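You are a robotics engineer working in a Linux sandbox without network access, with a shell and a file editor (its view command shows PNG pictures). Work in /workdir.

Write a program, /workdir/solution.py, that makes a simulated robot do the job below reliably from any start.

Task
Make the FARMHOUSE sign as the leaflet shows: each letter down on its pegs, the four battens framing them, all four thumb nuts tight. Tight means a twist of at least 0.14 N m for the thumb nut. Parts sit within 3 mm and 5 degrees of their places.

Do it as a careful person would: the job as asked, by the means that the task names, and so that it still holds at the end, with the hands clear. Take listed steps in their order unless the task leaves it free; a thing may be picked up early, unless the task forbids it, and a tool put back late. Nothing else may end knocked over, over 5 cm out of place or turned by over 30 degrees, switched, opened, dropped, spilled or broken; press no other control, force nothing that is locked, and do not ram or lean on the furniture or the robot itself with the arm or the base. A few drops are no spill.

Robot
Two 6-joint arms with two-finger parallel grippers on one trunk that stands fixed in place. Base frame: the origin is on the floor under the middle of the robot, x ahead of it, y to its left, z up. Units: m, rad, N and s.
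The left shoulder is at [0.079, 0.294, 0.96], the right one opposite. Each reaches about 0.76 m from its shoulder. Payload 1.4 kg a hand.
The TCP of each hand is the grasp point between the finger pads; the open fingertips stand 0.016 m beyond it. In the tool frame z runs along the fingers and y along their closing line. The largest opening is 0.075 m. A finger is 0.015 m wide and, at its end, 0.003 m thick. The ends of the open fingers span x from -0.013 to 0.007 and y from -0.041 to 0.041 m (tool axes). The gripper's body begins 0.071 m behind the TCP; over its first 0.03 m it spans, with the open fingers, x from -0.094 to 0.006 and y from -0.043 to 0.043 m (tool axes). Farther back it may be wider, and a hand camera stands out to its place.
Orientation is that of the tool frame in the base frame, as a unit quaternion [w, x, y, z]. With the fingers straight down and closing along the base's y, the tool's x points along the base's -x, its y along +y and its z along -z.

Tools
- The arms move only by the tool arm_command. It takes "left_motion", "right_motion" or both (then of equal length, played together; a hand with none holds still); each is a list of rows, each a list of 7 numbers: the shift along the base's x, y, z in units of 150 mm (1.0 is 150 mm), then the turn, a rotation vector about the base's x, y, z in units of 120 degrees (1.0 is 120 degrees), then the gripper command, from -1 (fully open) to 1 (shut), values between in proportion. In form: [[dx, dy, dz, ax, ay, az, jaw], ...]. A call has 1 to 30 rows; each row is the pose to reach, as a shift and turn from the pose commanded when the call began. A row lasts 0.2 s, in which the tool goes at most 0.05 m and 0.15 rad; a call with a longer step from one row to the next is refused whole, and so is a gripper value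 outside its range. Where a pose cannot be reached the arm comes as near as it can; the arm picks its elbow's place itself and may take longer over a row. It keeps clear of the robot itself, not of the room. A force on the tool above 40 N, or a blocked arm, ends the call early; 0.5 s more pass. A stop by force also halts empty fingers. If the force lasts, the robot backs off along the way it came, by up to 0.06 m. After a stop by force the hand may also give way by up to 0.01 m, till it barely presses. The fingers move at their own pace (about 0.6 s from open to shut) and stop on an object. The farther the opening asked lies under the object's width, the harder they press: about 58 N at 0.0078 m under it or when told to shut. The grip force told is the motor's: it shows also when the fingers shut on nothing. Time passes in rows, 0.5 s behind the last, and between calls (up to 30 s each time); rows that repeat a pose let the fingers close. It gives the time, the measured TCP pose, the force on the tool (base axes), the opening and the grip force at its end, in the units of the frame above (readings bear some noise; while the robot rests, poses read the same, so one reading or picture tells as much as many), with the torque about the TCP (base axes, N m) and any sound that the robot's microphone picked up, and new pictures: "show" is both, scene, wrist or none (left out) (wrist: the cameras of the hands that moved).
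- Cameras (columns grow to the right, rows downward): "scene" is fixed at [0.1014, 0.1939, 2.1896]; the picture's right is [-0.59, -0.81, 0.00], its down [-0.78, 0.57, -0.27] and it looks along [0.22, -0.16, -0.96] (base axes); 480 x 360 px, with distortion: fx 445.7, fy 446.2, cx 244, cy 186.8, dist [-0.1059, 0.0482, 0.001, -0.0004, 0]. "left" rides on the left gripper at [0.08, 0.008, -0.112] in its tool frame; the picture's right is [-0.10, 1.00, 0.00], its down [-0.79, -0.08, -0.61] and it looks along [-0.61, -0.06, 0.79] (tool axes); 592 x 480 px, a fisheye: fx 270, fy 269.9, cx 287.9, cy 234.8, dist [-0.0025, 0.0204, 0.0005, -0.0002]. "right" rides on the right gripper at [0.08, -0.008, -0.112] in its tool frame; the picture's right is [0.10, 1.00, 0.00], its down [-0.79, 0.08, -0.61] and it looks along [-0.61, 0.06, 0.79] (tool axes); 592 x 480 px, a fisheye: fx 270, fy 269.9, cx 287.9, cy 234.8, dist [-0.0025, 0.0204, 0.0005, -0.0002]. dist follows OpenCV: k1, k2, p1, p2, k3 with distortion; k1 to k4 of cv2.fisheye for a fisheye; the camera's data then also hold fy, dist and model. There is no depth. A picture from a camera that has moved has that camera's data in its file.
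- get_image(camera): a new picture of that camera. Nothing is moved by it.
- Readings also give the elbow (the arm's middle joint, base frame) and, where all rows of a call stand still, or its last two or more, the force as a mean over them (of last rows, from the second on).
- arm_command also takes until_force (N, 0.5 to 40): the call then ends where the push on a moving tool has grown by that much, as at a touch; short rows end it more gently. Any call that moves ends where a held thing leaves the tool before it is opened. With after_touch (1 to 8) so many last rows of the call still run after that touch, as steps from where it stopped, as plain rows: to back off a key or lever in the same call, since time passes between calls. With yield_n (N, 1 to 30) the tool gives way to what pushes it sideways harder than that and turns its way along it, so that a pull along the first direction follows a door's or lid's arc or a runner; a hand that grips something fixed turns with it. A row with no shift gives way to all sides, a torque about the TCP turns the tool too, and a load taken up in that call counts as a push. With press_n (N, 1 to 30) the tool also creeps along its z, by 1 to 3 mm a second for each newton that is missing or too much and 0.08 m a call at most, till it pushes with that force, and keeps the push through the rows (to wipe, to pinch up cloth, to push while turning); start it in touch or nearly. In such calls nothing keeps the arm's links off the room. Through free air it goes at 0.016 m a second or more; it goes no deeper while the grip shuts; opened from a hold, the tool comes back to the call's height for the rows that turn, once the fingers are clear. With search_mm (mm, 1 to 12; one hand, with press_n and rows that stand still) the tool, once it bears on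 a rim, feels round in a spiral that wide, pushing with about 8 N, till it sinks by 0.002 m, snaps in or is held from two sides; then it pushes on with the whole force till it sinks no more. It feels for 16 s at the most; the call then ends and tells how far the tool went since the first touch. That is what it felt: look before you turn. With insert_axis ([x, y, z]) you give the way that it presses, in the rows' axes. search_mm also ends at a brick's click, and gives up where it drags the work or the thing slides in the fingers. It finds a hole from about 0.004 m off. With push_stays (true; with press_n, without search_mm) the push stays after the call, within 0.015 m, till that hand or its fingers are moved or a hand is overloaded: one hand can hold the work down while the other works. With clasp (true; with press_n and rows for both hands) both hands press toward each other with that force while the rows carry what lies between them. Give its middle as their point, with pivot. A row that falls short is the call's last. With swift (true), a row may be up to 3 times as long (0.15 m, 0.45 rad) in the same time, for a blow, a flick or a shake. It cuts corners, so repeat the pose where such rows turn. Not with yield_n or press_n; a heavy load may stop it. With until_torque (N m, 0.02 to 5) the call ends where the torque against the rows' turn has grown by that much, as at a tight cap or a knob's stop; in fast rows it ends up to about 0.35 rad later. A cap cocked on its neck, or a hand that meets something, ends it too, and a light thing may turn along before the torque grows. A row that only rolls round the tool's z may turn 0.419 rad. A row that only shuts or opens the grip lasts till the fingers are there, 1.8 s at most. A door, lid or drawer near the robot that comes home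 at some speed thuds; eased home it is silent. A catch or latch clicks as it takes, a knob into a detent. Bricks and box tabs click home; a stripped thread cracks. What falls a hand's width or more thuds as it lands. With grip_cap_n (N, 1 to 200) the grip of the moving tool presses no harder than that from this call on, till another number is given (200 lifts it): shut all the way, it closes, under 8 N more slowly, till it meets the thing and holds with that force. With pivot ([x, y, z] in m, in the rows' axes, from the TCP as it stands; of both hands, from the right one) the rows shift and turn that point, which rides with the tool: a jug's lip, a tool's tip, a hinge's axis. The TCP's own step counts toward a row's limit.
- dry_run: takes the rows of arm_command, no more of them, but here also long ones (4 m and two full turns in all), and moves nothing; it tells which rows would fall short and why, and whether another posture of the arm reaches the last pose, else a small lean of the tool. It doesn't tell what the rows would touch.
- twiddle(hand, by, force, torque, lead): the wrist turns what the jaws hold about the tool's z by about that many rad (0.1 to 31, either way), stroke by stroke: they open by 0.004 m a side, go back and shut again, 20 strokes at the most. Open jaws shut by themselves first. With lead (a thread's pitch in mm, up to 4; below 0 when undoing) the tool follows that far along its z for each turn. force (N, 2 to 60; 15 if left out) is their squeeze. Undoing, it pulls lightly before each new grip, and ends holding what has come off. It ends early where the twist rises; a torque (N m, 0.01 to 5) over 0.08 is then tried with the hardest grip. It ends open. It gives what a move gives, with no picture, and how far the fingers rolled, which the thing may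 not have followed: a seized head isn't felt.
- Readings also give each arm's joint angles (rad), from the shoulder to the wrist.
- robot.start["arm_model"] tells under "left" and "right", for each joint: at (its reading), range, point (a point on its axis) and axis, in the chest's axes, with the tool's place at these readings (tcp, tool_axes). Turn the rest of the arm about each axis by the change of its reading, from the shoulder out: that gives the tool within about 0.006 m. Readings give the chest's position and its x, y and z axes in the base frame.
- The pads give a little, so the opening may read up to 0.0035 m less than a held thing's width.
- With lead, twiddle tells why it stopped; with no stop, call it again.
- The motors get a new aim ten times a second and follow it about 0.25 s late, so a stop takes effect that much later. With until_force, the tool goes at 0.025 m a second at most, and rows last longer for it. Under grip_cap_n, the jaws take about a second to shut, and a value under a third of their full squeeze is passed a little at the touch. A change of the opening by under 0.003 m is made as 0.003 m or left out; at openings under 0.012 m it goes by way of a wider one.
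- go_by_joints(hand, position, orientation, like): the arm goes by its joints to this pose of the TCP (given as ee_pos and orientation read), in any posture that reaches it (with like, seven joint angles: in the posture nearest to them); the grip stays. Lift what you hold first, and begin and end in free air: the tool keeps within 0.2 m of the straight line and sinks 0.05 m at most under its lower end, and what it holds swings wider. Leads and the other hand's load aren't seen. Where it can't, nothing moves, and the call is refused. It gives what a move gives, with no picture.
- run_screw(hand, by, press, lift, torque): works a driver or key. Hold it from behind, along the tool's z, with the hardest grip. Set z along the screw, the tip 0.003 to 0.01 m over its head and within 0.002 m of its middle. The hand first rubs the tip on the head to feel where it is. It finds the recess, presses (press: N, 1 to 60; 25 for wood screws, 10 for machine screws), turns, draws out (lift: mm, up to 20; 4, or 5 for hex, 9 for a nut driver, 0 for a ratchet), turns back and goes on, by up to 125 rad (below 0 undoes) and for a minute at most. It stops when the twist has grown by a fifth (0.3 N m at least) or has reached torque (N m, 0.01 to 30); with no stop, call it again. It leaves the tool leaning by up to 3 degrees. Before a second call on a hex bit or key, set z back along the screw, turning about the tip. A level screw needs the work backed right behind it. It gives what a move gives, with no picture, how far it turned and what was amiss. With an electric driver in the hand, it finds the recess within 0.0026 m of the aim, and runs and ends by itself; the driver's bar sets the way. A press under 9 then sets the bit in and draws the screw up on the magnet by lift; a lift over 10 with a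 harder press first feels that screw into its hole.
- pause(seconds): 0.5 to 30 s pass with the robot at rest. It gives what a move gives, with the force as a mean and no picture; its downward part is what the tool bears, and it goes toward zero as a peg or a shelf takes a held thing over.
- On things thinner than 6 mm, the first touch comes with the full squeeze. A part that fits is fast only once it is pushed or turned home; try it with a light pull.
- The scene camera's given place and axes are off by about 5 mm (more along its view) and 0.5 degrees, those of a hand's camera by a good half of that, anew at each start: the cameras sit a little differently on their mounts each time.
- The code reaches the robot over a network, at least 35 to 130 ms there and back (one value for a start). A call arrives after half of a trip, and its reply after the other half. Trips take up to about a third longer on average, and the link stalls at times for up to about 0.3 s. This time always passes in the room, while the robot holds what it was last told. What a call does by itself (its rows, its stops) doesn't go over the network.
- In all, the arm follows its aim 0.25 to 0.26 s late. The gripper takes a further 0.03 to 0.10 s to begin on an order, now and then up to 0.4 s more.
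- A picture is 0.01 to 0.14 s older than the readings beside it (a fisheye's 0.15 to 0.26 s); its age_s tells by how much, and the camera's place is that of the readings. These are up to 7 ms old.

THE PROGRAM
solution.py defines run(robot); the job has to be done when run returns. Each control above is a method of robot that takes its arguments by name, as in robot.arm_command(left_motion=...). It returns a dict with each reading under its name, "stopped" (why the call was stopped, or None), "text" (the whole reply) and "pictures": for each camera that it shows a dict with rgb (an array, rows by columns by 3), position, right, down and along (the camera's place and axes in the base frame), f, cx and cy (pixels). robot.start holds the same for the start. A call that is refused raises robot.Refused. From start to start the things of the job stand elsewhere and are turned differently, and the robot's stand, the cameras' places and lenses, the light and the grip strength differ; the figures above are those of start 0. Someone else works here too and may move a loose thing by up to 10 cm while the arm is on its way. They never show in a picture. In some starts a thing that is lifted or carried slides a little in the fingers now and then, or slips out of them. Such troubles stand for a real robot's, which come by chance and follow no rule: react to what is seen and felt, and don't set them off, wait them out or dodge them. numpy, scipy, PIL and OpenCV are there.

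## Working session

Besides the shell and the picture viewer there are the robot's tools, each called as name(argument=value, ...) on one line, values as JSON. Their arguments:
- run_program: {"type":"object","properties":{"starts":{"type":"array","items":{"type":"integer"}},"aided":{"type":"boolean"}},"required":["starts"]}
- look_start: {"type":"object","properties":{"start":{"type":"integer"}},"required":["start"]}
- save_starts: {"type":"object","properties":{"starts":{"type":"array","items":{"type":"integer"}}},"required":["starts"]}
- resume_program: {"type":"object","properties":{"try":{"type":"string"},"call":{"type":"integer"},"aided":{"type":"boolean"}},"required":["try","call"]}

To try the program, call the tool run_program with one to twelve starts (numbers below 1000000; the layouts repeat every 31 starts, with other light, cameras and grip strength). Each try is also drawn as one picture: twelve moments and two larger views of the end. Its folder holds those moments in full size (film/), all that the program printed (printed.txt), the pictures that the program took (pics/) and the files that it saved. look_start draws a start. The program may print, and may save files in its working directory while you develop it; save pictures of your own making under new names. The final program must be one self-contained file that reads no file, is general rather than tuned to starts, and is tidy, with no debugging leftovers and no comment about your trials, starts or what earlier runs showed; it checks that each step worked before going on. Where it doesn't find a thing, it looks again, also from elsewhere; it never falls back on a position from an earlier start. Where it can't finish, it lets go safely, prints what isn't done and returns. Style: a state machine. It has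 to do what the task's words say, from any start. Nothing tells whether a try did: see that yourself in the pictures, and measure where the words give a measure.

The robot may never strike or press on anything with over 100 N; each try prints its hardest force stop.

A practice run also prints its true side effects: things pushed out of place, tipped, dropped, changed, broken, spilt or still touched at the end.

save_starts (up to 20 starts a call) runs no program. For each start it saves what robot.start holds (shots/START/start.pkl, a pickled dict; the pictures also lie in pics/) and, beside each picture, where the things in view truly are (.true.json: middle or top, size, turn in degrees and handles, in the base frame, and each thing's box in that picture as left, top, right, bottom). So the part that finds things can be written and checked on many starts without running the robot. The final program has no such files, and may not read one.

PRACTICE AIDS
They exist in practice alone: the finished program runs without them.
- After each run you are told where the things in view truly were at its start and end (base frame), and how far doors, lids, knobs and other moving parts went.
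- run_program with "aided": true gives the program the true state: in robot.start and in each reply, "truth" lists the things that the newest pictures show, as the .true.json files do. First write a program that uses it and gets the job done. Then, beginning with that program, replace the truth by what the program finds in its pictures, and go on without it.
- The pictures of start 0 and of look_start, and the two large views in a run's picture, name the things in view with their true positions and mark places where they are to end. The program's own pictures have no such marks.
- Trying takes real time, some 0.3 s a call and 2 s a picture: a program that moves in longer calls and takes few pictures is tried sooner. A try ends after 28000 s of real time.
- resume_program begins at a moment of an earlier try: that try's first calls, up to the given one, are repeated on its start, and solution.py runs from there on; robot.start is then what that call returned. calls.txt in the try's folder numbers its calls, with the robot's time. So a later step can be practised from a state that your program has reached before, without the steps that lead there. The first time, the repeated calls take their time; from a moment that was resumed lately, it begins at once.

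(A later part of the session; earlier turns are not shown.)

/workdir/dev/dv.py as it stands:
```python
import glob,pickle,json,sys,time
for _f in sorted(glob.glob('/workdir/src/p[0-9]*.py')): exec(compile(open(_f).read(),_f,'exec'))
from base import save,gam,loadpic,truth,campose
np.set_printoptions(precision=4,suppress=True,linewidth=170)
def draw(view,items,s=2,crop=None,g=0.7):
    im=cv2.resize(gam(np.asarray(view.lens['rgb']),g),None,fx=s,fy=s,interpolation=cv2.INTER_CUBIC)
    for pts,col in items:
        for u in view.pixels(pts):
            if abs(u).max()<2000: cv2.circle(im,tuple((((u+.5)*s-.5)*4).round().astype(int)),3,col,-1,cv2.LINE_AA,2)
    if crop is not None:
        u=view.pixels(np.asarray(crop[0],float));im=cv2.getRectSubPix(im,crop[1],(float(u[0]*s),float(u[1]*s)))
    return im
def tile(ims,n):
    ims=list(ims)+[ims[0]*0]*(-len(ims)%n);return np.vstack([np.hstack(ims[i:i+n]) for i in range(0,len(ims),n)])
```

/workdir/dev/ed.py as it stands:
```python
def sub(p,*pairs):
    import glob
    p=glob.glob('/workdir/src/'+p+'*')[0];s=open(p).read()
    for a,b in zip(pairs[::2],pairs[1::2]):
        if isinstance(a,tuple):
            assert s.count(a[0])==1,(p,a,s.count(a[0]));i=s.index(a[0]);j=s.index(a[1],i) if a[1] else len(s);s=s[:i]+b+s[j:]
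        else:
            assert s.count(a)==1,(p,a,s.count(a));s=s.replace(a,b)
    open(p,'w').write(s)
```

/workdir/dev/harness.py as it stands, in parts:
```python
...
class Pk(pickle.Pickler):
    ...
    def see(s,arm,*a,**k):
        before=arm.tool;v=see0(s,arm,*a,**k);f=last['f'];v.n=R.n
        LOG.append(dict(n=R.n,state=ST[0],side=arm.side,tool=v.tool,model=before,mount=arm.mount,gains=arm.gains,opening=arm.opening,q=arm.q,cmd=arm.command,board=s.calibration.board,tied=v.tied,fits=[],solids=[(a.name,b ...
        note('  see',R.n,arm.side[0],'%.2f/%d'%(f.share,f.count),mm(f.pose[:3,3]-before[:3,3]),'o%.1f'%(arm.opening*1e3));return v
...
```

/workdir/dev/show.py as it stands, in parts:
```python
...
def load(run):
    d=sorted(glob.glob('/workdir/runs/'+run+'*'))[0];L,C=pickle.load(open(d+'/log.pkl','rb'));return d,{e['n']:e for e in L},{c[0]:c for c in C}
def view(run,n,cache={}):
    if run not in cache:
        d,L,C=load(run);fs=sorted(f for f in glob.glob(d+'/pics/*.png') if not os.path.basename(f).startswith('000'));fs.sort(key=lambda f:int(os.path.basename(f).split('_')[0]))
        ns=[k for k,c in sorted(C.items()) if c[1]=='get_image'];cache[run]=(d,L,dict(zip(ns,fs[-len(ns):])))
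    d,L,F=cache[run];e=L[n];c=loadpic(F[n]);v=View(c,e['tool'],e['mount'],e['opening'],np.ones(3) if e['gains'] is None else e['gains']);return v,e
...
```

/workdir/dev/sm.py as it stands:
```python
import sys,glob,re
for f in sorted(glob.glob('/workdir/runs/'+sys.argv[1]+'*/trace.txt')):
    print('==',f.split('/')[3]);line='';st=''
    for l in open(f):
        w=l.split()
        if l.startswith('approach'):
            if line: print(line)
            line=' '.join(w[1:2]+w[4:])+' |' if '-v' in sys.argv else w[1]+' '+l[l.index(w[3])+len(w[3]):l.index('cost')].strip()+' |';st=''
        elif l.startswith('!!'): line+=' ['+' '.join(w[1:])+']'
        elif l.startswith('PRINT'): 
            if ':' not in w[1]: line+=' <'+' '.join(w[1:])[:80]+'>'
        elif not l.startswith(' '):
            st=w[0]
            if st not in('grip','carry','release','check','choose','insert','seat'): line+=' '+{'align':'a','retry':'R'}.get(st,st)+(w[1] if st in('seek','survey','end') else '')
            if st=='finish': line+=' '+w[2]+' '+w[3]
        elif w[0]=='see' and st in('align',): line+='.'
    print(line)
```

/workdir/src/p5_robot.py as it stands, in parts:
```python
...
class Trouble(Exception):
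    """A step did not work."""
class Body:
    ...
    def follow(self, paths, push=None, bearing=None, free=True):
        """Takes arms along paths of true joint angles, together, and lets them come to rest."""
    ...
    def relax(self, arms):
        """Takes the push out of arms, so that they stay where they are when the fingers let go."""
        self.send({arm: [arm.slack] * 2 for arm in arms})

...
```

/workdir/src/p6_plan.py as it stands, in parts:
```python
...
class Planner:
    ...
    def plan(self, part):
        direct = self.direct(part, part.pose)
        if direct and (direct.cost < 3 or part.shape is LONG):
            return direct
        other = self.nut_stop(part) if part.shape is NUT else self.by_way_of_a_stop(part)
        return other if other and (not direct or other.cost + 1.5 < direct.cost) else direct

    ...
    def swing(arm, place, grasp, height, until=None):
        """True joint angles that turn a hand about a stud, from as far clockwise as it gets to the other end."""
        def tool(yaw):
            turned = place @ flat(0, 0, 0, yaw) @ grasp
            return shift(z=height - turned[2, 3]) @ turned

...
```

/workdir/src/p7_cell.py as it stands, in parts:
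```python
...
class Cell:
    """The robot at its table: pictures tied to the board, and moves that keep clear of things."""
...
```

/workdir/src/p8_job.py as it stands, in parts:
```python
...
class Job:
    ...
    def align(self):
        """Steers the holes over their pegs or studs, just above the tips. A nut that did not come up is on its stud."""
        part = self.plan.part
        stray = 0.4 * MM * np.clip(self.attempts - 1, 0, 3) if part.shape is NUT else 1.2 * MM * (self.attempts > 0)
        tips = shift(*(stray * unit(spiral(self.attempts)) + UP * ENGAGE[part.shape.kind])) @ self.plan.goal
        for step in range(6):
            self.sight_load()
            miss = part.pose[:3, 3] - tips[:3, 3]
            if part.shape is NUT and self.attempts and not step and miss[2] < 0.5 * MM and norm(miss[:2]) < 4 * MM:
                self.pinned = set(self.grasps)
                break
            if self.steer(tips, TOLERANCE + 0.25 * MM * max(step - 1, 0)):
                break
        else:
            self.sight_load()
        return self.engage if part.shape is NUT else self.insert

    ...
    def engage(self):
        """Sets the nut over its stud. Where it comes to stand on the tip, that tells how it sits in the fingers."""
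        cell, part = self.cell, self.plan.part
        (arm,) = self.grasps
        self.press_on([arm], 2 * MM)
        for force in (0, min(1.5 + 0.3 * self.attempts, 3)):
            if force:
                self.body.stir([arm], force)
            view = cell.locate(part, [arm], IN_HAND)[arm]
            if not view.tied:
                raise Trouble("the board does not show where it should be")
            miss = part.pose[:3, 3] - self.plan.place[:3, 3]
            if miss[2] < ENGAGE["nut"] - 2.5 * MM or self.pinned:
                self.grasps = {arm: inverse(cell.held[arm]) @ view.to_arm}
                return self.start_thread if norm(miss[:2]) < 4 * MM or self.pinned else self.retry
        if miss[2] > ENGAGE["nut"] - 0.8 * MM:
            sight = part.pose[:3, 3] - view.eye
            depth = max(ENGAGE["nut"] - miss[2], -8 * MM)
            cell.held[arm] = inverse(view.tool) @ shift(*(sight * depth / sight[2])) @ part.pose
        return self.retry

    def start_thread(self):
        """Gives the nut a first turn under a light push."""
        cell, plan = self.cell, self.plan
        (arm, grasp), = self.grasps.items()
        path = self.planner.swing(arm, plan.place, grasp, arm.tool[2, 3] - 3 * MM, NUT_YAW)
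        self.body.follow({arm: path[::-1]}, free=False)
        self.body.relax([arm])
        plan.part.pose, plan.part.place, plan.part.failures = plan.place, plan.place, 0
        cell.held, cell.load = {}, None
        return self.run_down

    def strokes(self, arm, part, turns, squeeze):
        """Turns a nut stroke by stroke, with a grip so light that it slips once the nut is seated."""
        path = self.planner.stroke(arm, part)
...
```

```bash
cd /workdir; grep -h "^!!" runs/033_start*/trace.txt | sed 's/[0-9]*$//' | cut -c1-120 | sort | uniq -c | sort -rn; grep -l "held thing left" runs/033*/trace.txt; grep -B6 -A6 "held thing left" runs/033_start112/trace.txt | cut -c1-150 | head -60; python3 dev/sm.py 033
```

```text
      4 !! Trouble the long batten lies otherwise than planned 
      4 !! Lost the thumb nut does not show where it should be 
      2 !! Trouble the short batten does not go onto its pins 
      2 !! Trouble the move ended early: stopped in row 25 (left hand): the held thing left the tool; the commanded pose is now 
      2 !! Trouble the move ended early: stopped in row 13 (right hand): the held thing left the tool; the commanded pose is now
      2 !! Trouble the board does not show where it should be 
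      1 !! Trouble the short batten sits otherwise in the fingers than planned 
      1 !! Trouble the move ended early: stopped in row 6 (right hand): the held thing left the tool; the commanded pose is now 
      1 !! Trouble the move ended early: stopped in row 5 (left hand): the held thing left the tool; the commanded pose is now t
      1 !! Trouble the move ended early: stopped in row 25 (right hand): the held thing left the tool; the commanded pose is now
      1 !! Trouble the move ended early: stopped in row 23 (left hand): the held thing left the tool; the commanded pose is now 
      1 !! Trouble the move ended early: stopped in row 21 (right hand): the held thing left the tool; the commanded pose is now
      1 !! Trouble the move ended early: stopped in row 21 (left hand): the held thing left the tool; the commanded pose is now 
      1 !! Trouble the move ended early: out of reach 
      1 !! Lost the long batten does not show where it should be 
      1 !! Lost the R does not show where it should be 
      1 !! Lost the O does not show where it should be 
      1 !! Lost the M does not show where it should be 
      1 !! Lost the A does not show where it should be 
runs/033_start102/trace.txt
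runs/033_start105/trace.txt
runs/033_start106/trace.txt
runs/033_start112/trace.txt
runs/033_start116/trace.txt
runs/033_start122/trace.txt
runs/033_start98/trace.txt
runs/033_start99/trace.txt
    move 760 (-1.1,-0.2,-0.7) F[-0.7, -0.1, -4.0]
tighten 760 t1231 rt3728 
    move 761 (1.2,1.4,1.1) F[0.8, -1.9, 2.6]
  see 763 r 0.80/280 (-0.6,-0.9,1.2) o37.4
    move 764 (-0.1,-2.8,-3.0) F[-2.1, -0.6, 3.6]
    move 765 (-0.5,0.7,-1.8) F[8.5, -2.4, -2.0]
!! Trouble the move ended early: stopped in row 25 (right hand): the held thing left the tool; the commanded pose is now the measured one 768
PRINT tighten: the move ended early: stopped in row 25 (right hand): the held thing left the tool; the commanded pose is now the measured one
recover 768 t1261 rt3842 
let_go 768 t1261 rt3842 
choose 773 t1267 rt3860 
tighten 773 t1267 rt3860 
    move 774 (0.7,2.3,1.7) F[0.1, -1.7, 3.6]
  see 776 r 0.85/248 (0.1,0.9,0.1) o37.4
== 033_start102
 wake calibrate survey27 vet
55 H | a...... R a.. vet
94 O | a.... vet
122 R | a.... vet
151 U | a.... vet
179 A | a... vet
205 S | a.. vet
230 F | a.. R a... R a.... vet
274 E | a... vet
301 M stop | lay_down vet
323 M | a...... vet
357 short batten | a... vet
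384 short batten | [Trouble the short batten sits otherwise in the fingers than planned 400] recover put_back let_go seek406 vet
412 short batten | a..... vet
451 long batten | a............ R a....... interlock doubt seek511 drag seek527 vet
539 long batten | a.... interlock choose_nut inspect choose_nut vet
583 thumb nut | a.... engage start_thread run_down choose_nut inspect choose_nut vet
628 thumb nut | a.. engage start_thread run_down choose_nut inspect choose_nut vet
669 thumb nut | a...... engage start_thread run_down choose_nut drag seek715 choose_nut inspect choose_nut vet
725 thumb nut stop | lay_down choose_nut inspect choose_nut vet
753 thumb nut | a.. engage start_thread run_down tighten tighten [Trouble the move ended early: stopped in row 21 (left hand): the held thing left the tool; the commanded pose is now the measured one 821] recover let_go tighten tighten tighten [Trouble the move ended early: stopped in row 21 (right hand): the held thing left the tool; the commanded pose is now the measured one 876] recover let_go tighten tighten tighten tighten tighten tighten finish t1555 rt4803 <The sign is finished.> end937
== 033_start105
 wake calibrate survey26 vet
56 H | a... vet
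81 M | a.... vet
108 O | a... vet
134 R | a..... vet vet vet vet
174 S | [Trouble the move ended early: stopped in row 13 (right hand): the held thing left the tool; the commanded pose is now the measured one 184] recover let_go seek189 vet
195 S | a... vet
220 A | [Trouble the move ended early: out of reach 221] recover let_go vet
225 A | a...... R a..... vet
273 F | a... vet
301 E | a.. vet
324 U | a.... seek348 survey348 vet
359 short batten | a... vet
386 short batten | a... vet
416 long batten | a........ interlock vet
465 long batten | a.......... R a...... interlock choose_nut inspect choose_nut vet
529 thumb nut | a.... engage start_thread run_down choose_nut inspect choose_nut vet
570 thumb nut | a.. engage [Trouble the board does not show where it should be 590] recover put_back let_go seek596 choose_nut inspect [Lost the thumb nut does not show where it should be 604] recover let_go seek605 survey611 choose_nut inspect choose_nut inspect [Lost the thumb nut does not show where it should be 673] recover let_go seek674 survey682 seek731 survey731 choose_nut inspect choose_nut vet
776 thumb nut stop | lay_down choose_nut inspect choose_nut vet
801 thumb nut | a.. engage [Trouble the board does not show where it should be 817] recover put_back let_go seek823 choose_nut seek825 survey832 seek881 survey881 seek929 survey929 seek979 survey979 end1027
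== 033_start106
 wake calibrate survey25 vet
51 H | a.... vet
78 M | a.. vet
101 O | a... vet
127 R | a...... vet
161 U | a... vet
186 S | a.. vet vet
211 F | a.... vet
239 E | a.. vet
263 A | [Lost the A does not show where it should be 267] recover let_go seek268 vet vet vet vet
280 A stop | lay_down vet
304 A | a.... vet
332 short batten | a... vet
359 short batten | a... vet
389 long batten | a.......... interlock vet
436 long batten | a.... interlock choose_nut inspect choose_nut vet
479 thumb nut | a.. engage start_thread run_down choose_nut inspect choose_nut vet
516 thumb nut | a.. engage start_thread run_down choose_nut inspect choose_nut vet
556 thumb nut stop | lay_down choose_nut inspect choose_nut vet
583 thumb nut | a.... engage R a.. engage R a.. engage R a. engage start_thread run_down choose_nut drag seek647 choose_nut inspect choose_nut vet
657 thumb nut stop | lay_down choose_nut inspect choose_nut vet
684 thumb nut | a.. engage start_thread run_down tighten tighten [Trouble the move ended early: stopped in row 23 (left hand): the held thing left the tool; the commanded pose is now the measured one 763] recover let_go tighten tighten tighten tighten tighten tighten tighten tighten finish t1488 rt4803 <The sign is finished.> end868
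== 033_start112
 wake calibrate survey26 vet
52 H | a... vet
80 M | a.... vet
109 O | a.. vet
134 R | a.... vet
162 A | a.... vet
192 S | a... vet
218 F | a... vet
244 E | a.. vet
267 U stop | lay_down vet vet vet vet vet vet vet vet
298 U stop | lay_down vet
320 U | a... vet
348 short batten | a...... vet
381 short batten | a... vet
410 long batten | a.......... interlock vet
453 long batten | a.... interlock choose_nut inspect choose_nut vet
494 thumb nut | a.. engage start_thread run_down choose_nut inspect choose_nut vet
537 thumb nut | a.. engage start_thread run_down choose_nut inspect choose_nut vet
576 thumb nut stop | lay_down choose_nut inspect choose_nut vet
601 thumb nut | a.. engage start_thread run_down choose_nut inspect choose_nut vet
639 thumb nut stop | lay_down choose_nut inspect choose_nut vet
672 thumb nut | a.... engage start_thread run_down tighten tighten tighten tighten [Trouble the move ended early: stopped in row 25 (right hand): the held thing left the tool; the commanded pose is now the measured one 768] recover let_go tighten tighten tighten tighten tighten tighten finish t1346 rt4074 <The sign is finished.> end832
== 033_start113
 wake calibrate survey26 vet
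56 H | a.. vet
80 M | a..... vet
109 O | a.. vet
133 R | [Lost the R does not show where it should be 136] recover let_go seek137 vet
143 R | a.... R a... vet
180 A | a.... vet
210 S | a.. vet
234 F | a... vet
260 E | a.. vet
284 U stop | lay_down vet
306 U | a... vet
332 short batten | a.. R a..... R a... R a... R a.. R a.. R a.. R a.. R [Trouble the short batten does not go onto its pins 404] recover put_back let_go seek410 vet
416 short batten | a.. R a..... vet
452 short batten | a... R a... vet
489 long batten | a...... R a....... R a..... interlock vet
555 long batten | a...... R a.. interlock seek596 survey596 choose_nut inspect choose_nut vet
620 thumb nut | a... engage start_thread run_down choose_nut inspect choose_nut vet
666 thumb nut | a..... engage start_thread run_down choose_nut inspect choose_nut vet
713 thumb nut stop | lay_down choose_nut inspect choose_nut vet
739 thumb nut | a... engage start_thread run_down choose_nut drag seek782 choose_nut inspect choose_nut vet
792 thumb nut stop | lay_down choose_nut inspect choose_nut vet
822 thumb nut stop | lay_down choose_nut inspect choose_nut vet
852 thumb nut | a.... engage start_thread run_down tighten tighten tighten tighten tighten tighten tighten tighten tighten finish t1653 rt5022 <The sign is finished.> end1009
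== 033_start116
 wake calibrate survey26 vet
53 H | a... vet
78 M | a..... vet
108 O | a... vet
134 R | a... vet
162 U | a.. vet
188 A | a... vet
216 S | a..... vet
247 F | a.. vet
272 E | a.... vet
300 short batten | a... R a....... R a..... R a...... vet
368 short batten | a... vet
401 long batten | a.............. R a....... interlock vet
472 long batten | a...... R a....... interlock choose_nut inspect choose_nut vet
534 thumb nut | a.. engage start_thread run_down choose_nut inspect choose_nut vet choose_nut vet
573 thumb nut | [Lost the thumb nut does not show where it should be 576] recover let_go seek577 choose_nut inspect choose_nut vet
586 thumb nut | a..... engage start_thread run_down choose_nut inspect choose_nut vet
632 thumb nut stop | lay_down choose_nut drag seek662 choose_nut drag seek673 choose_nut inspect choose_nut vet
686 thumb nut stop | lay_down choose_nut inspect choose_nut vet
714 thumb nut | a.. engage R a... engage start_thread run_down [Trouble the move ended early: stopped in row 13 (right hand): the held thing left the tool; the commanded pose is now the measured one 749] recover let_go choose_nut inspect choose_nut vet
765 thumb nut | a..... engage start_thread run_down tighten tighten tighten tighten tighten tighten tighten tighten tighten finish t1557 rt4907 <The sign is finished.> end955
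== 033_start118
 wake calibrate survey26 vet
53 H | a... vet
78 M | [Lost the M does not show where it should be 81] recover let_go seek82 vet
90 M | a... vet
116 O | a... R a... R a.. vet
158 R | a.. vet
183 U | a..... vet
213 A | a... vet
239 S | a.. vet
264 F | a... vet
291 E | a.. R a.... vet
325 short batten | a... vet
352 short batten | a... R a.... R a... R a.. R a... R a..... R a.. R a.. R [Trouble the short batten does not go onto its pins 429] recover put_back let_go seek435 vet
441 short batten | a.... R a.. R a.. R a.... R a.. R a.. R a... vet
518 long batten | a.... interlock vet
555 long batten | [Trouble the long batten lies otherwise than planned 559] recover let_go vet
569 long batten | [Trouble the long batten lies otherwise than planned 576] recover let_go vet
586 long batten | a.... R a.. R a.. interlock choose_nut inspect choose_nut vet
640 thumb nut stop | lay_down choose_nut inspect choose_nut vet
676 thumb nut stop | lay_down choose_nut inspect choose_nut vet
703 thumb nut | a.. engage start_thread run_down choose_nut inspect choose_nut vet
742 thumb nut stop | lay_down choose_nut inspect choose_nut vet
769 thumb nut | a.. engage start_thread run_down choose_nut inspect choose_nut vet
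806 thumb nut stop | lay_down choose_nut inspect choose_nut vet
843 thumb nut stop | lay_down choose_nut inspect choose_nut vet
871 thumb nut | a.. engage start_thread run_down choose_nut inspect choose_nut vet
908 thumb nut | a... engage start_thread run_down tighten tighten tighten tighten tighten tighten tighten tighten tighten finish t1712 rt4980 <The sign is finished.> end1052
== 033_start119
 wake calibrate survey26 vet
55 H | a... R a.. vet
88 M | a... vet
114 O | a... vet
140 R | a.. vet
167 U | a... vet
193 A | a.... vet
222 S | a.. vet
247 F | a.. vet
272 E | a.. vet
296 short batten | a..... R a..... vet
340 short batten | a.. vet
367 long batten | a...... R a.... interlock vet
416 long batten | a... [Lost the long batten does not show where it should be 435] recover put_back let_go seek444 vet
456 long batten | a........ interlock choose_nut inspect choose_nut vet
497 thumb nut | a... engage start_thread run_down choose_nut inspect choose_nut vet
536 thumb nut stop | lay_down choose_nut inspect choose_nut vet
562 thumb nut | a.. engage start_thread run_down choose_nut inspect choose_nut vet
601 thumb nut stop | lay_down choose_nut inspect choose_nut vet
638 thumb nut stop | lay_down choose_nut inspect choose_nut vet
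665 thumb nut stop | lay_down choose_nut inspect choose_nut vet
690 thumb nut | a.... engage start_thread run_down choose_nut inspect choose_nut vet
732 thumb nut | a... engage start_thread run_down tighten tighten tighten tighten tighten tighten tighten tighten tighten finish t1416 rt4386 <The sign is finished.> end880
== 033_start122
 wake calibrate survey26 vet
56 H | a... vet
82 O | a... vet
110 R | a... vet
136 U | a... vet
163 A | a.... vet
191 S | a.. vet
216 F | a.. vet
241 E | a... vet
267 M stop | lay_down vet
291 M | a..... seek318 survey318 vet
330 short batten | a... vet
358 short batten | a... vet
387 long batten | a...... interlock vet
424 long batten | [Trouble the long batten lies otherwise than planned 428] recover let_go vet
438 long batten | a...... R a... interlock choose_nut inspect choose_nut vet
493 thumb nut | a.. engage start_thread run_down choose_nut inspect choose_nut vet
536 thumb nut stop | lay_down choose_nut inspect choose_nut vet
561 thumb nut | a... engage start_thread run_down choose_nut inspect choose_nut vet
599 thumb nut stop | lay_down choose_nut inspect choose_nut vet
629 thumb nut stop | lay_down choose_nut inspect choose_nut vet
655 thumb nut | a..... engage start_thread run_down choose_nut inspect choose_nut vet
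697 thumb nut | a..... engage start_thread run_down tighten [Trouble the move ended early: stopped in row 25 (left hand): the held thing left the tool; the commanded pose is now the measured one 741] recover let_go tighten tighten tighten tighten tighten tighten tighten tighten tighten finish t1412 rt4319 <The sign is finished.> end856
== 033_start96
 wake calibrate survey26 vet
56 H | a.... vet
84 M | a... vet
111 O | a.. vet
135 R | a... vet
160 A | a... vet
187 S | a... vet
213 F | a... vet
241 E | a... vet
267 U stop | lay_down vet vet vet vet vet
294 U stop | lay_down vet
316 U | a.. seek336 survey336 vet
347 short batten | a... vet
373 short batten | a... vet
402 long batten | a...... R a... interlock vet
451 long batten | a.... interlock choose_nut inspect choose_nut vet
508 thumb nut stop | [Lost the thumb nut does not show where it should be 512] recover let_go seek513 survey521 choose_nut inspect choose_nut vet
555 thumb nut | a... engage start_thread run_down choose_nut inspect choose_nut vet
598 thumb nut | a.. engage start_thread run_down choose_nut inspect choose_nut vet
637 thumb nut | a.. engage start_thread run_down choose_nut inspect choose_nut vet
675 thumb nut stop | lay_down choose_nut inspect choose_nut vet
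702 thumb nut | a.. engage start_thread run_down tighten tighten tighten tighten tighten tighten tighten tighten tighten finish t1438 rt4177 <The sign is finished.> end854
== 033_start98
 wake calibrate survey26 vet
51 H | a... vet
76 M | a..... vet
106 O | [Lost the O does not show where it should be 109] recover let_go seek110 vet
116 O | a... R a.. vet
150 R | a.... vet vet
181 A | a.. vet
205 S | a.. vet
231 F | a.... vet
261 E | a.. vet
284 U stop | [Trouble the move ended early: stopped in row 6 (right hand): the held thing left the tool; the commanded pose is now the measured one 295] recover let_go seek297 doubt seek301 doubt seek303 doubt seek305 doubt finish t435 rt1150 <Not done: U, short batten, short batten, long batten, long batten, thumb nut, th> end308
== 033_start99
 wake calibrate survey26 vet
54 H | a....... R a.. vet
94 M | a.. vet
120 O | a... vet
146 R | a.. vet
170 U | a. vet
195 A | a.... vet
224 S | a... vet
250 F | [Trouble the move ended early: stopped in row 5 (left hand): the held thing left the tool; the commanded pose is now the measured one 258] recover let_go seek263 vet
269 F | a... vet
298 E | a.... vet
327 short batten | a.. vet
353 short batten | a..... vet
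387 long batten | a.............. R a.... interlock vet
447 long batten | [Trouble the long batten lies otherwise than planned 451] recover let_go vet
461 long batten | a.... interlock choose_nut inspect choose_nut vet
505 thumb nut | a... engage start_thread run_down choose_nut inspect choose_nut vet
544 thumb nut | a.. engage start_thread run_down choose_nut inspect choose_nut vet
583 thumb nut stop | lay_down choose_nut inspect choose_nut vet
608 thumb nut | a... engage start_thread run_down choose_nut inspect choose_nut vet
648 thumb nut stop | lay_down choose_nut inspect choose_nut vet
674 thumb nut | a.... engage start_thread run_down tighten [Trouble the move ended early: stopped in row 25 (left hand): the held thing left the tool; the commanded pose is now the measured one 718] recover let_go tighten tighten tighten tighten tighten tighten tighten tighten tighten finish t1444 rt4356 <The sign is finished.> end842
```

```bash
cd /workdir; ls runs/033_start98 runs/033_start98/pics | head -30; head -c 1500 runs/033_start98/calls.txt; echo; cat dev/rec.py; cat dev/lint.py; cat solution.py; cat dev/nh4.py | head -30
```

```text
runs/033_start98:
calls.txt
ck.pkl
film
film.png
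log.pkl
pics
printed.txt
solution.py
trace.txt

runs/033_start98/pics:
000_left.json
000_left.png
000_right.json
000_right.png
000_scene.json
000_scene.png
003_left.json
003_left.png
006_right.json
006_right.png
010_left.json
010_left.png
013_left.json
013_left.png
016_left.json
016_left.png
020_left.json
020_left.png
1 0.8 s go_by_joints
2 1.9 s pause
3 2.0 s get_image
4 3.1 s go_by_joints
5 4.2 s pause
6 4.3 s get_image
7 8.2 s arm_command
8 11.3 s arm_command
9 11.4 s get_image
10 15.3 s arm_command
11 15.4 s get_image
12 20.3 s arm_command
13 20.4 s get_image
14 25.5 s arm_command
15 26.9 s arm_command
16 27.0 s get_image
17 32.0 s arm_command
18 35.5 s arm_command
19 35.6 s get_image
20 39.5 s arm_command
21 39.6 s get_image
22 44.5 s arm_command
23 44.7 s get_image
24 49.8 s arm_command
25 51.2 s arm_command
26 51.3 s get_image
27 54.4 s arm_command
28 54.5 s get_image
29 61.0 s arm_command
30 61.1 s get_image
31 67.4 s arm_command
32 67.5 s get_image
33 72.7 s arm_command
34 73.0 s get_image
35 76.8 s arm_command
36 76.9 s get_image
37 82.4 s arm_command
38 82.6 s get_image
39 87.8 s arm_command
40 91.9 s arm_command
41 92.0 s get_image
42 97.3 s arm_command
43 97.4 s get_image
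44 104.2 s arm_command
45 104.2 s get_image
46 109.4 s arm_command
47 109.5 s get_image
48 109.9 s dry_run
49 110.0 s dry_run
50 110.1 s dry_run
51 110.2 s dry_run
52 114.7 s arm_command
53 116.1 s arm_command
54 116.2 s get_image
55 117.8 s arm_command
56 117.9 s get_image
57 119.5 s arm_command
58 121.0 s arm_command
59 122.6 s arm_command
60 122.7 s get_image
61 125.7 s arm_command
62 125.8 s get_image
63 127.5 s arm_command
64 127.6 s get_image
65 128.8 s arm_command
66 129.0 s get_image
67 131.2 s arm_command
68 133.5 s arm_command
69 134.5 s arm_command
70 135.9 s arm_command
71 137.7 s arm_command
72 1
import pickle,numpy as np
class Rec:
    """wraps the robot and keeps the replies"""
    def __init__(s,robot): s._r=robot;s.start=robot.start;s.Refused=robot.Refused;s.calls=[];s.n=0
    def __getattr__(s,name):
        f=getattr(s._r,name)
        def g(**k):
            s.n+=1;r=f(**k);s.last=r if 'left_joint angles' in r and 't' in r else s.last
            s.calls.append((s.n,name,k,{a:b for a,b in r.items() if a!='pictures'}))
            for c in r.get('pictures',{}).values(): c['call']=s.n
            return r
        return g
import ast,glob,builtins,symtable,re,collections
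src=''.join(open(f).read()+'\n' for f in sorted(glob.glob('/workdir/src/p[0-9]*.py')))
top=symtable.symtable(src,'x','exec');G={s.get_name() for s in top.get_symbols() if s.is_assigned() or s.is_imported() or s.is_namespace()}
def walk(t):
    for s in t.get_symbols():
        if s.is_referenced() and s.is_global() and s.get_name() not in G and not hasattr(builtins,s.get_name()): print('undefined',s.get_name(),'in',t.get_name())
    for c in t.get_children(): walk(c)
walk(top)
T=ast.parse(src);loads=collections.Counter();stores=set()
for n in ast.walk(T):
    if isinstance(n,ast.Name) and isinstance(n.ctx,ast.Load): loads[n.id]+=1
    if isinstance(n,ast.Attribute):
        if isinstance(n.ctx,ast.Load): loads[n.attr]+=1
        else: stores.add(n.attr)
    if isinstance(n,ast.FunctionDef): stores.add(n.name)
print('unused',sorted(x for x in G|stores if not loads[x] and not x.startswith('__')))
cls={a.attr for a in ast.walk(T) if isinstance(a,ast.Attribute) and isinstance(a.value,ast.Name) and a.value.id in('self','arm','part','cell','plan','view','hold','fit','shape','NUT')}
cv={t.id for c in ast.walk(T) if isinstance(c,ast.ClassDef) for a in c.body if isinstance(a,ast.Assign) for t in ast.walk(a.targets[0]) if isinstance(t,ast.Name)}
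print('unknown attrs',cls-stores-cv)
print('long',[(i+1,len(l)) for i,l in enumerate(src.split('\n')) if len(l)>130])
import sys,time
sys.path.insert(0,'/workdir/dev')
import harness
T0=time.time()
def run(robot):
    harness.main(robot,stop=lambda j,n: n in('choose','tighten') and time.time()-T0>5500)
from dv import *
from harness import note,mm,ST
import dv
def logways():
    f0=dv.fit_nut_all_ways
    def f(view,c,solids=()):
        fits=f0(view,c,solids)
        if ST[0]=='inspect':
            cl=np.array([nut_likeness(view,x) for x in fits]);cl-=cl.max()
            note('    ways a%.0f'%(np.arccos(unit(view.eye-c)[2])/DEG),mm(c,0),'c%.2f'%max(x.closeness for x in fits),'%.2f'%cl[0],*['%.2f@%d'%(cl[1+18*i:19+18*i].max(),20*cl[1+18*i:19+18*i].argmax()) for i in range(3)],'%.2f'%cl[-1])
        return fits
    dv.fit_nut_all_ways=f
def hook(job,R):
    job.wake();job.calibrate();job.survey()
    def op(s): return [p for p in s.parts if p.shape is NUT and not(p.inspected and tilt_of(p.pose)<.3) and p.failures<5]
    Table.open_parts=op
    def tighten(s): return None
    Job.tighten=tighten
    job.run(job.choose)
```

```bash
cd /workdir/dev; cat > x38.py <<'E'
from ed import sub
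sub('p8', '''            if not view.tied:
                raise Trouble("the board does not show where it should be")
''', '',
'''        path = self.planner.swing(arm, plan.place, grasp, arm.tool[2, 3] - 3 * MM, NUT_YAW)
        self.body.follow({arm: path[::-1]}, free=False)
        self.body.relax([arm])
        plan.part.pose, plan.part.place, plan.part.failures = plan.place, plan.place, 0
        cell.held, cell.load = {}, None
''', '''        plan.part.pose, plan.part.place, plan.part.failures = plan.place, plan.place, 0
        cell.held, cell.load = {}, None
        path = self.planner.swing(arm, plan.place, grasp, arm.tool[2, 3] - 3 * MM, NUT_YAW)
        self.body.follow({arm: path[::-1]}, free=False)
        self.body.relax([arm])
''',
'''        stray = 0.4 * MM * np.clip(self.attempts - 1, 0, 3) if part.shape is NUT else 1.2 * MM * (self.attempts > 0)
''', '''        stray = np.interp(self.attempts, (0, 1, 4), (0, 0, 1.2) if part.shape is NUT else (0, 1, 2)) * MM
''')
E
python3 x38.py; python3 lint.py; ls ../shots | wc -l; cat > wk1.py <<'E'
from show import *
from multiprocessing import Pool
import dv
class Fake:
    def __init__(s,st): s.start=st
    def get_image(s,camera): return s.start
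def one(f):
    st=pickle.load(open(f,'rb'));c=Cell(Fake(st));o=[]
    f0=dv.fit_board;last={}
    def fb(*a,**k): last['f']=f0(*a,**k);return last['f']
    dv.fit_board=fb
    for arm in c.arms:
        t=time.time();v=c.see(arm);o.append('%s %.2f/%d %.1fs'%(v.tied,last['f'].share,last['f'].count,time.time()-t))
    dv.fit_board=f0
    return f.split('/')[-2],o,c.calibration.state[:4]
if __name__=='__main__':
    for r in Pool(2).map(one,sorted(glob.glob('/workdir/shots/*/start.pkl'))): print(*r)
E
python3 wk1.py
```

```text
unused []
unknown attrs set()
long []
31
0 ['True 0.97/1234 0.1s', 'True 0.96/1073 0.1s'] [ 0.4234 -0.0851  0.7454 -1.6   ]
1 ['True 0.98/1198 0.2s', 'True 0.95/1084 0.1s'] [ 0.4718 -0.1393  0.7463 -1.6026]
10 ['True 0.97/1185 0.2s', 'True 0.95/1211 0.1s'] [ 0.3684 -0.141   0.7475 -1.6671]
11 ['True 0.97/1198 0.1s', 'True 0.96/1176 0.1s'] [ 0.4306 -0.031   0.746  -1.5544]
12 ['True 0.97/1094 0.1s', 'True 0.96/1073 0.1s'] [ 0.4615 -0.0796  0.7439 -1.5761]
13 ['True 0.95/1036 0.2s', 'True 0.95/1105 0.1s'] [ 0.4779 -0.1928  0.7459 -1.6022]
14 ['True 0.94/1197 0.1s', 'True 0.96/1170 0.1s'] [ 0.4261 -0.0294  0.7452 -1.58  ]
15 ['True 0.97/1243 0.1s', 'True 0.95/1195 0.1s'] [ 0.4263 -0.0333  0.7452 -1.5371]
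16 ['True 0.97/963 0.1s', 'True 0.95/1154 0.2s'] [ 0.4647 -0.09    0.7458 -1.5717]
17 ['True 0.95/964 0.1s', 'True 0.92/845 0.1s'] [ 0.4696 -0.0455  0.747  -1.6138]
18 ['True 0.94/1118 0.1s', 'True 0.94/1213 0.1s'] [ 0.4206 -0.0335  0.7447 -1.5863]
19 ['True 0.95/1072 0.1s', 'True 0.94/1212 0.1s'] [ 0.4177 -0.083   0.7436 -1.5337]
2 ['True 0.96/1128 0.1s', 'True 0.95/1213 0.1s'] [ 0.424  -0.0833  0.7466 -1.5557]
20 ['True 0.94/1002 0.1s', 'True 0.97/1181 0.2s'] [ 0.477  -0.0773  0.745  -1.5158]
21 ['True 0.95/1044 0.1s', 'True 0.97/1188 0.1s'] [ 0.4158 -0.0299  0.7448 -1.5386]
22 ['True 0.96/1238 0.1s', 'True 0.95/873 0.1s'] [ 0.3687 -0.0315  0.7442 -1.5723]
23 ['True 0.95/905 0.1s', 'True 0.94/592 0.1s'] [ 0.5171  0.0137  0.7452 -1.5684]
24 ['True 0.93/1003 0.1s', 'True 0.91/1082 0.1s'] [ 0.46   -0.0388  0.7443 -1.56  ]
25 ['True 0.96/1193 0.1s', 'True 0.94/1038 0.1s'] [ 0.4793  0.0199  0.7467 -1.5446]
26 ['True 0.95/1018 0.1s', 'True 0.94/1203 0.1s'] [ 0.4283 -0.1314  0.7454 -1.5661]
27 ['True 0.95/994 0.1s', 'True 0.94/989 0.1s'] [ 0.4649 -0.0864  0.7454 -1.5919]
28 ['True 0.98/1220 0.1s', 'True 0.97/1205 0.1s'] [ 0.4158 -0.136   0.7457 -1.5677]
29 ['True 0.96/935 0.1s', 'True 0.94/976 0.1s'] [ 0.4676 -0.0426  0.7467 -1.599 ]
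3 ['True 0.95/987 0.2s', 'True 0.93/987 0.2s'] [ 0.4751 -0.0338  0.7447 -1.5659]
30 ['True 0.93/1145 0.1s', 'True 0.95/1139 0.1s'] [ 0.4101  0.0162  0.7462 -1.6095]
4 ['True 0.96/1196 0.1s', 'True 0.96/1118 0.1s'] [ 0.4149 -0.0856  0.7441 -1.6032]
5 ['True 0.95/946 0.1s', 'True 0.94/988 0.1s'] [ 0.5176  0.0193  0.7461 -1.5442]
6 ['True 0.95/996 0.1s', 'True 0.93/1020 0.1s'] [ 0.4664 -0.0783  0.7454 -1.5431]
7 ['True 0.94/1123 0.1s', 'True 0.95/1136 0.1s'] [ 0.4145 -0.033   0.7457 -1.5731]
8 ['True 0.96/861 0.1s', 'True 0.95/1131 0.1s'] [ 0.4709 -0.1254  0.7445 -1.5218]
9 ['True 0.97/1044 0.1s', 'True 0.94/867 0.1s'] [ 0.5281 -0.0355  0.7466 -1.5807]
```

```bash
cd /workdir; sed -i 's/5500/5700/' solution.py; rm -rf old/src_034; cp -r src old/src_034
```

```text
(no output)
```

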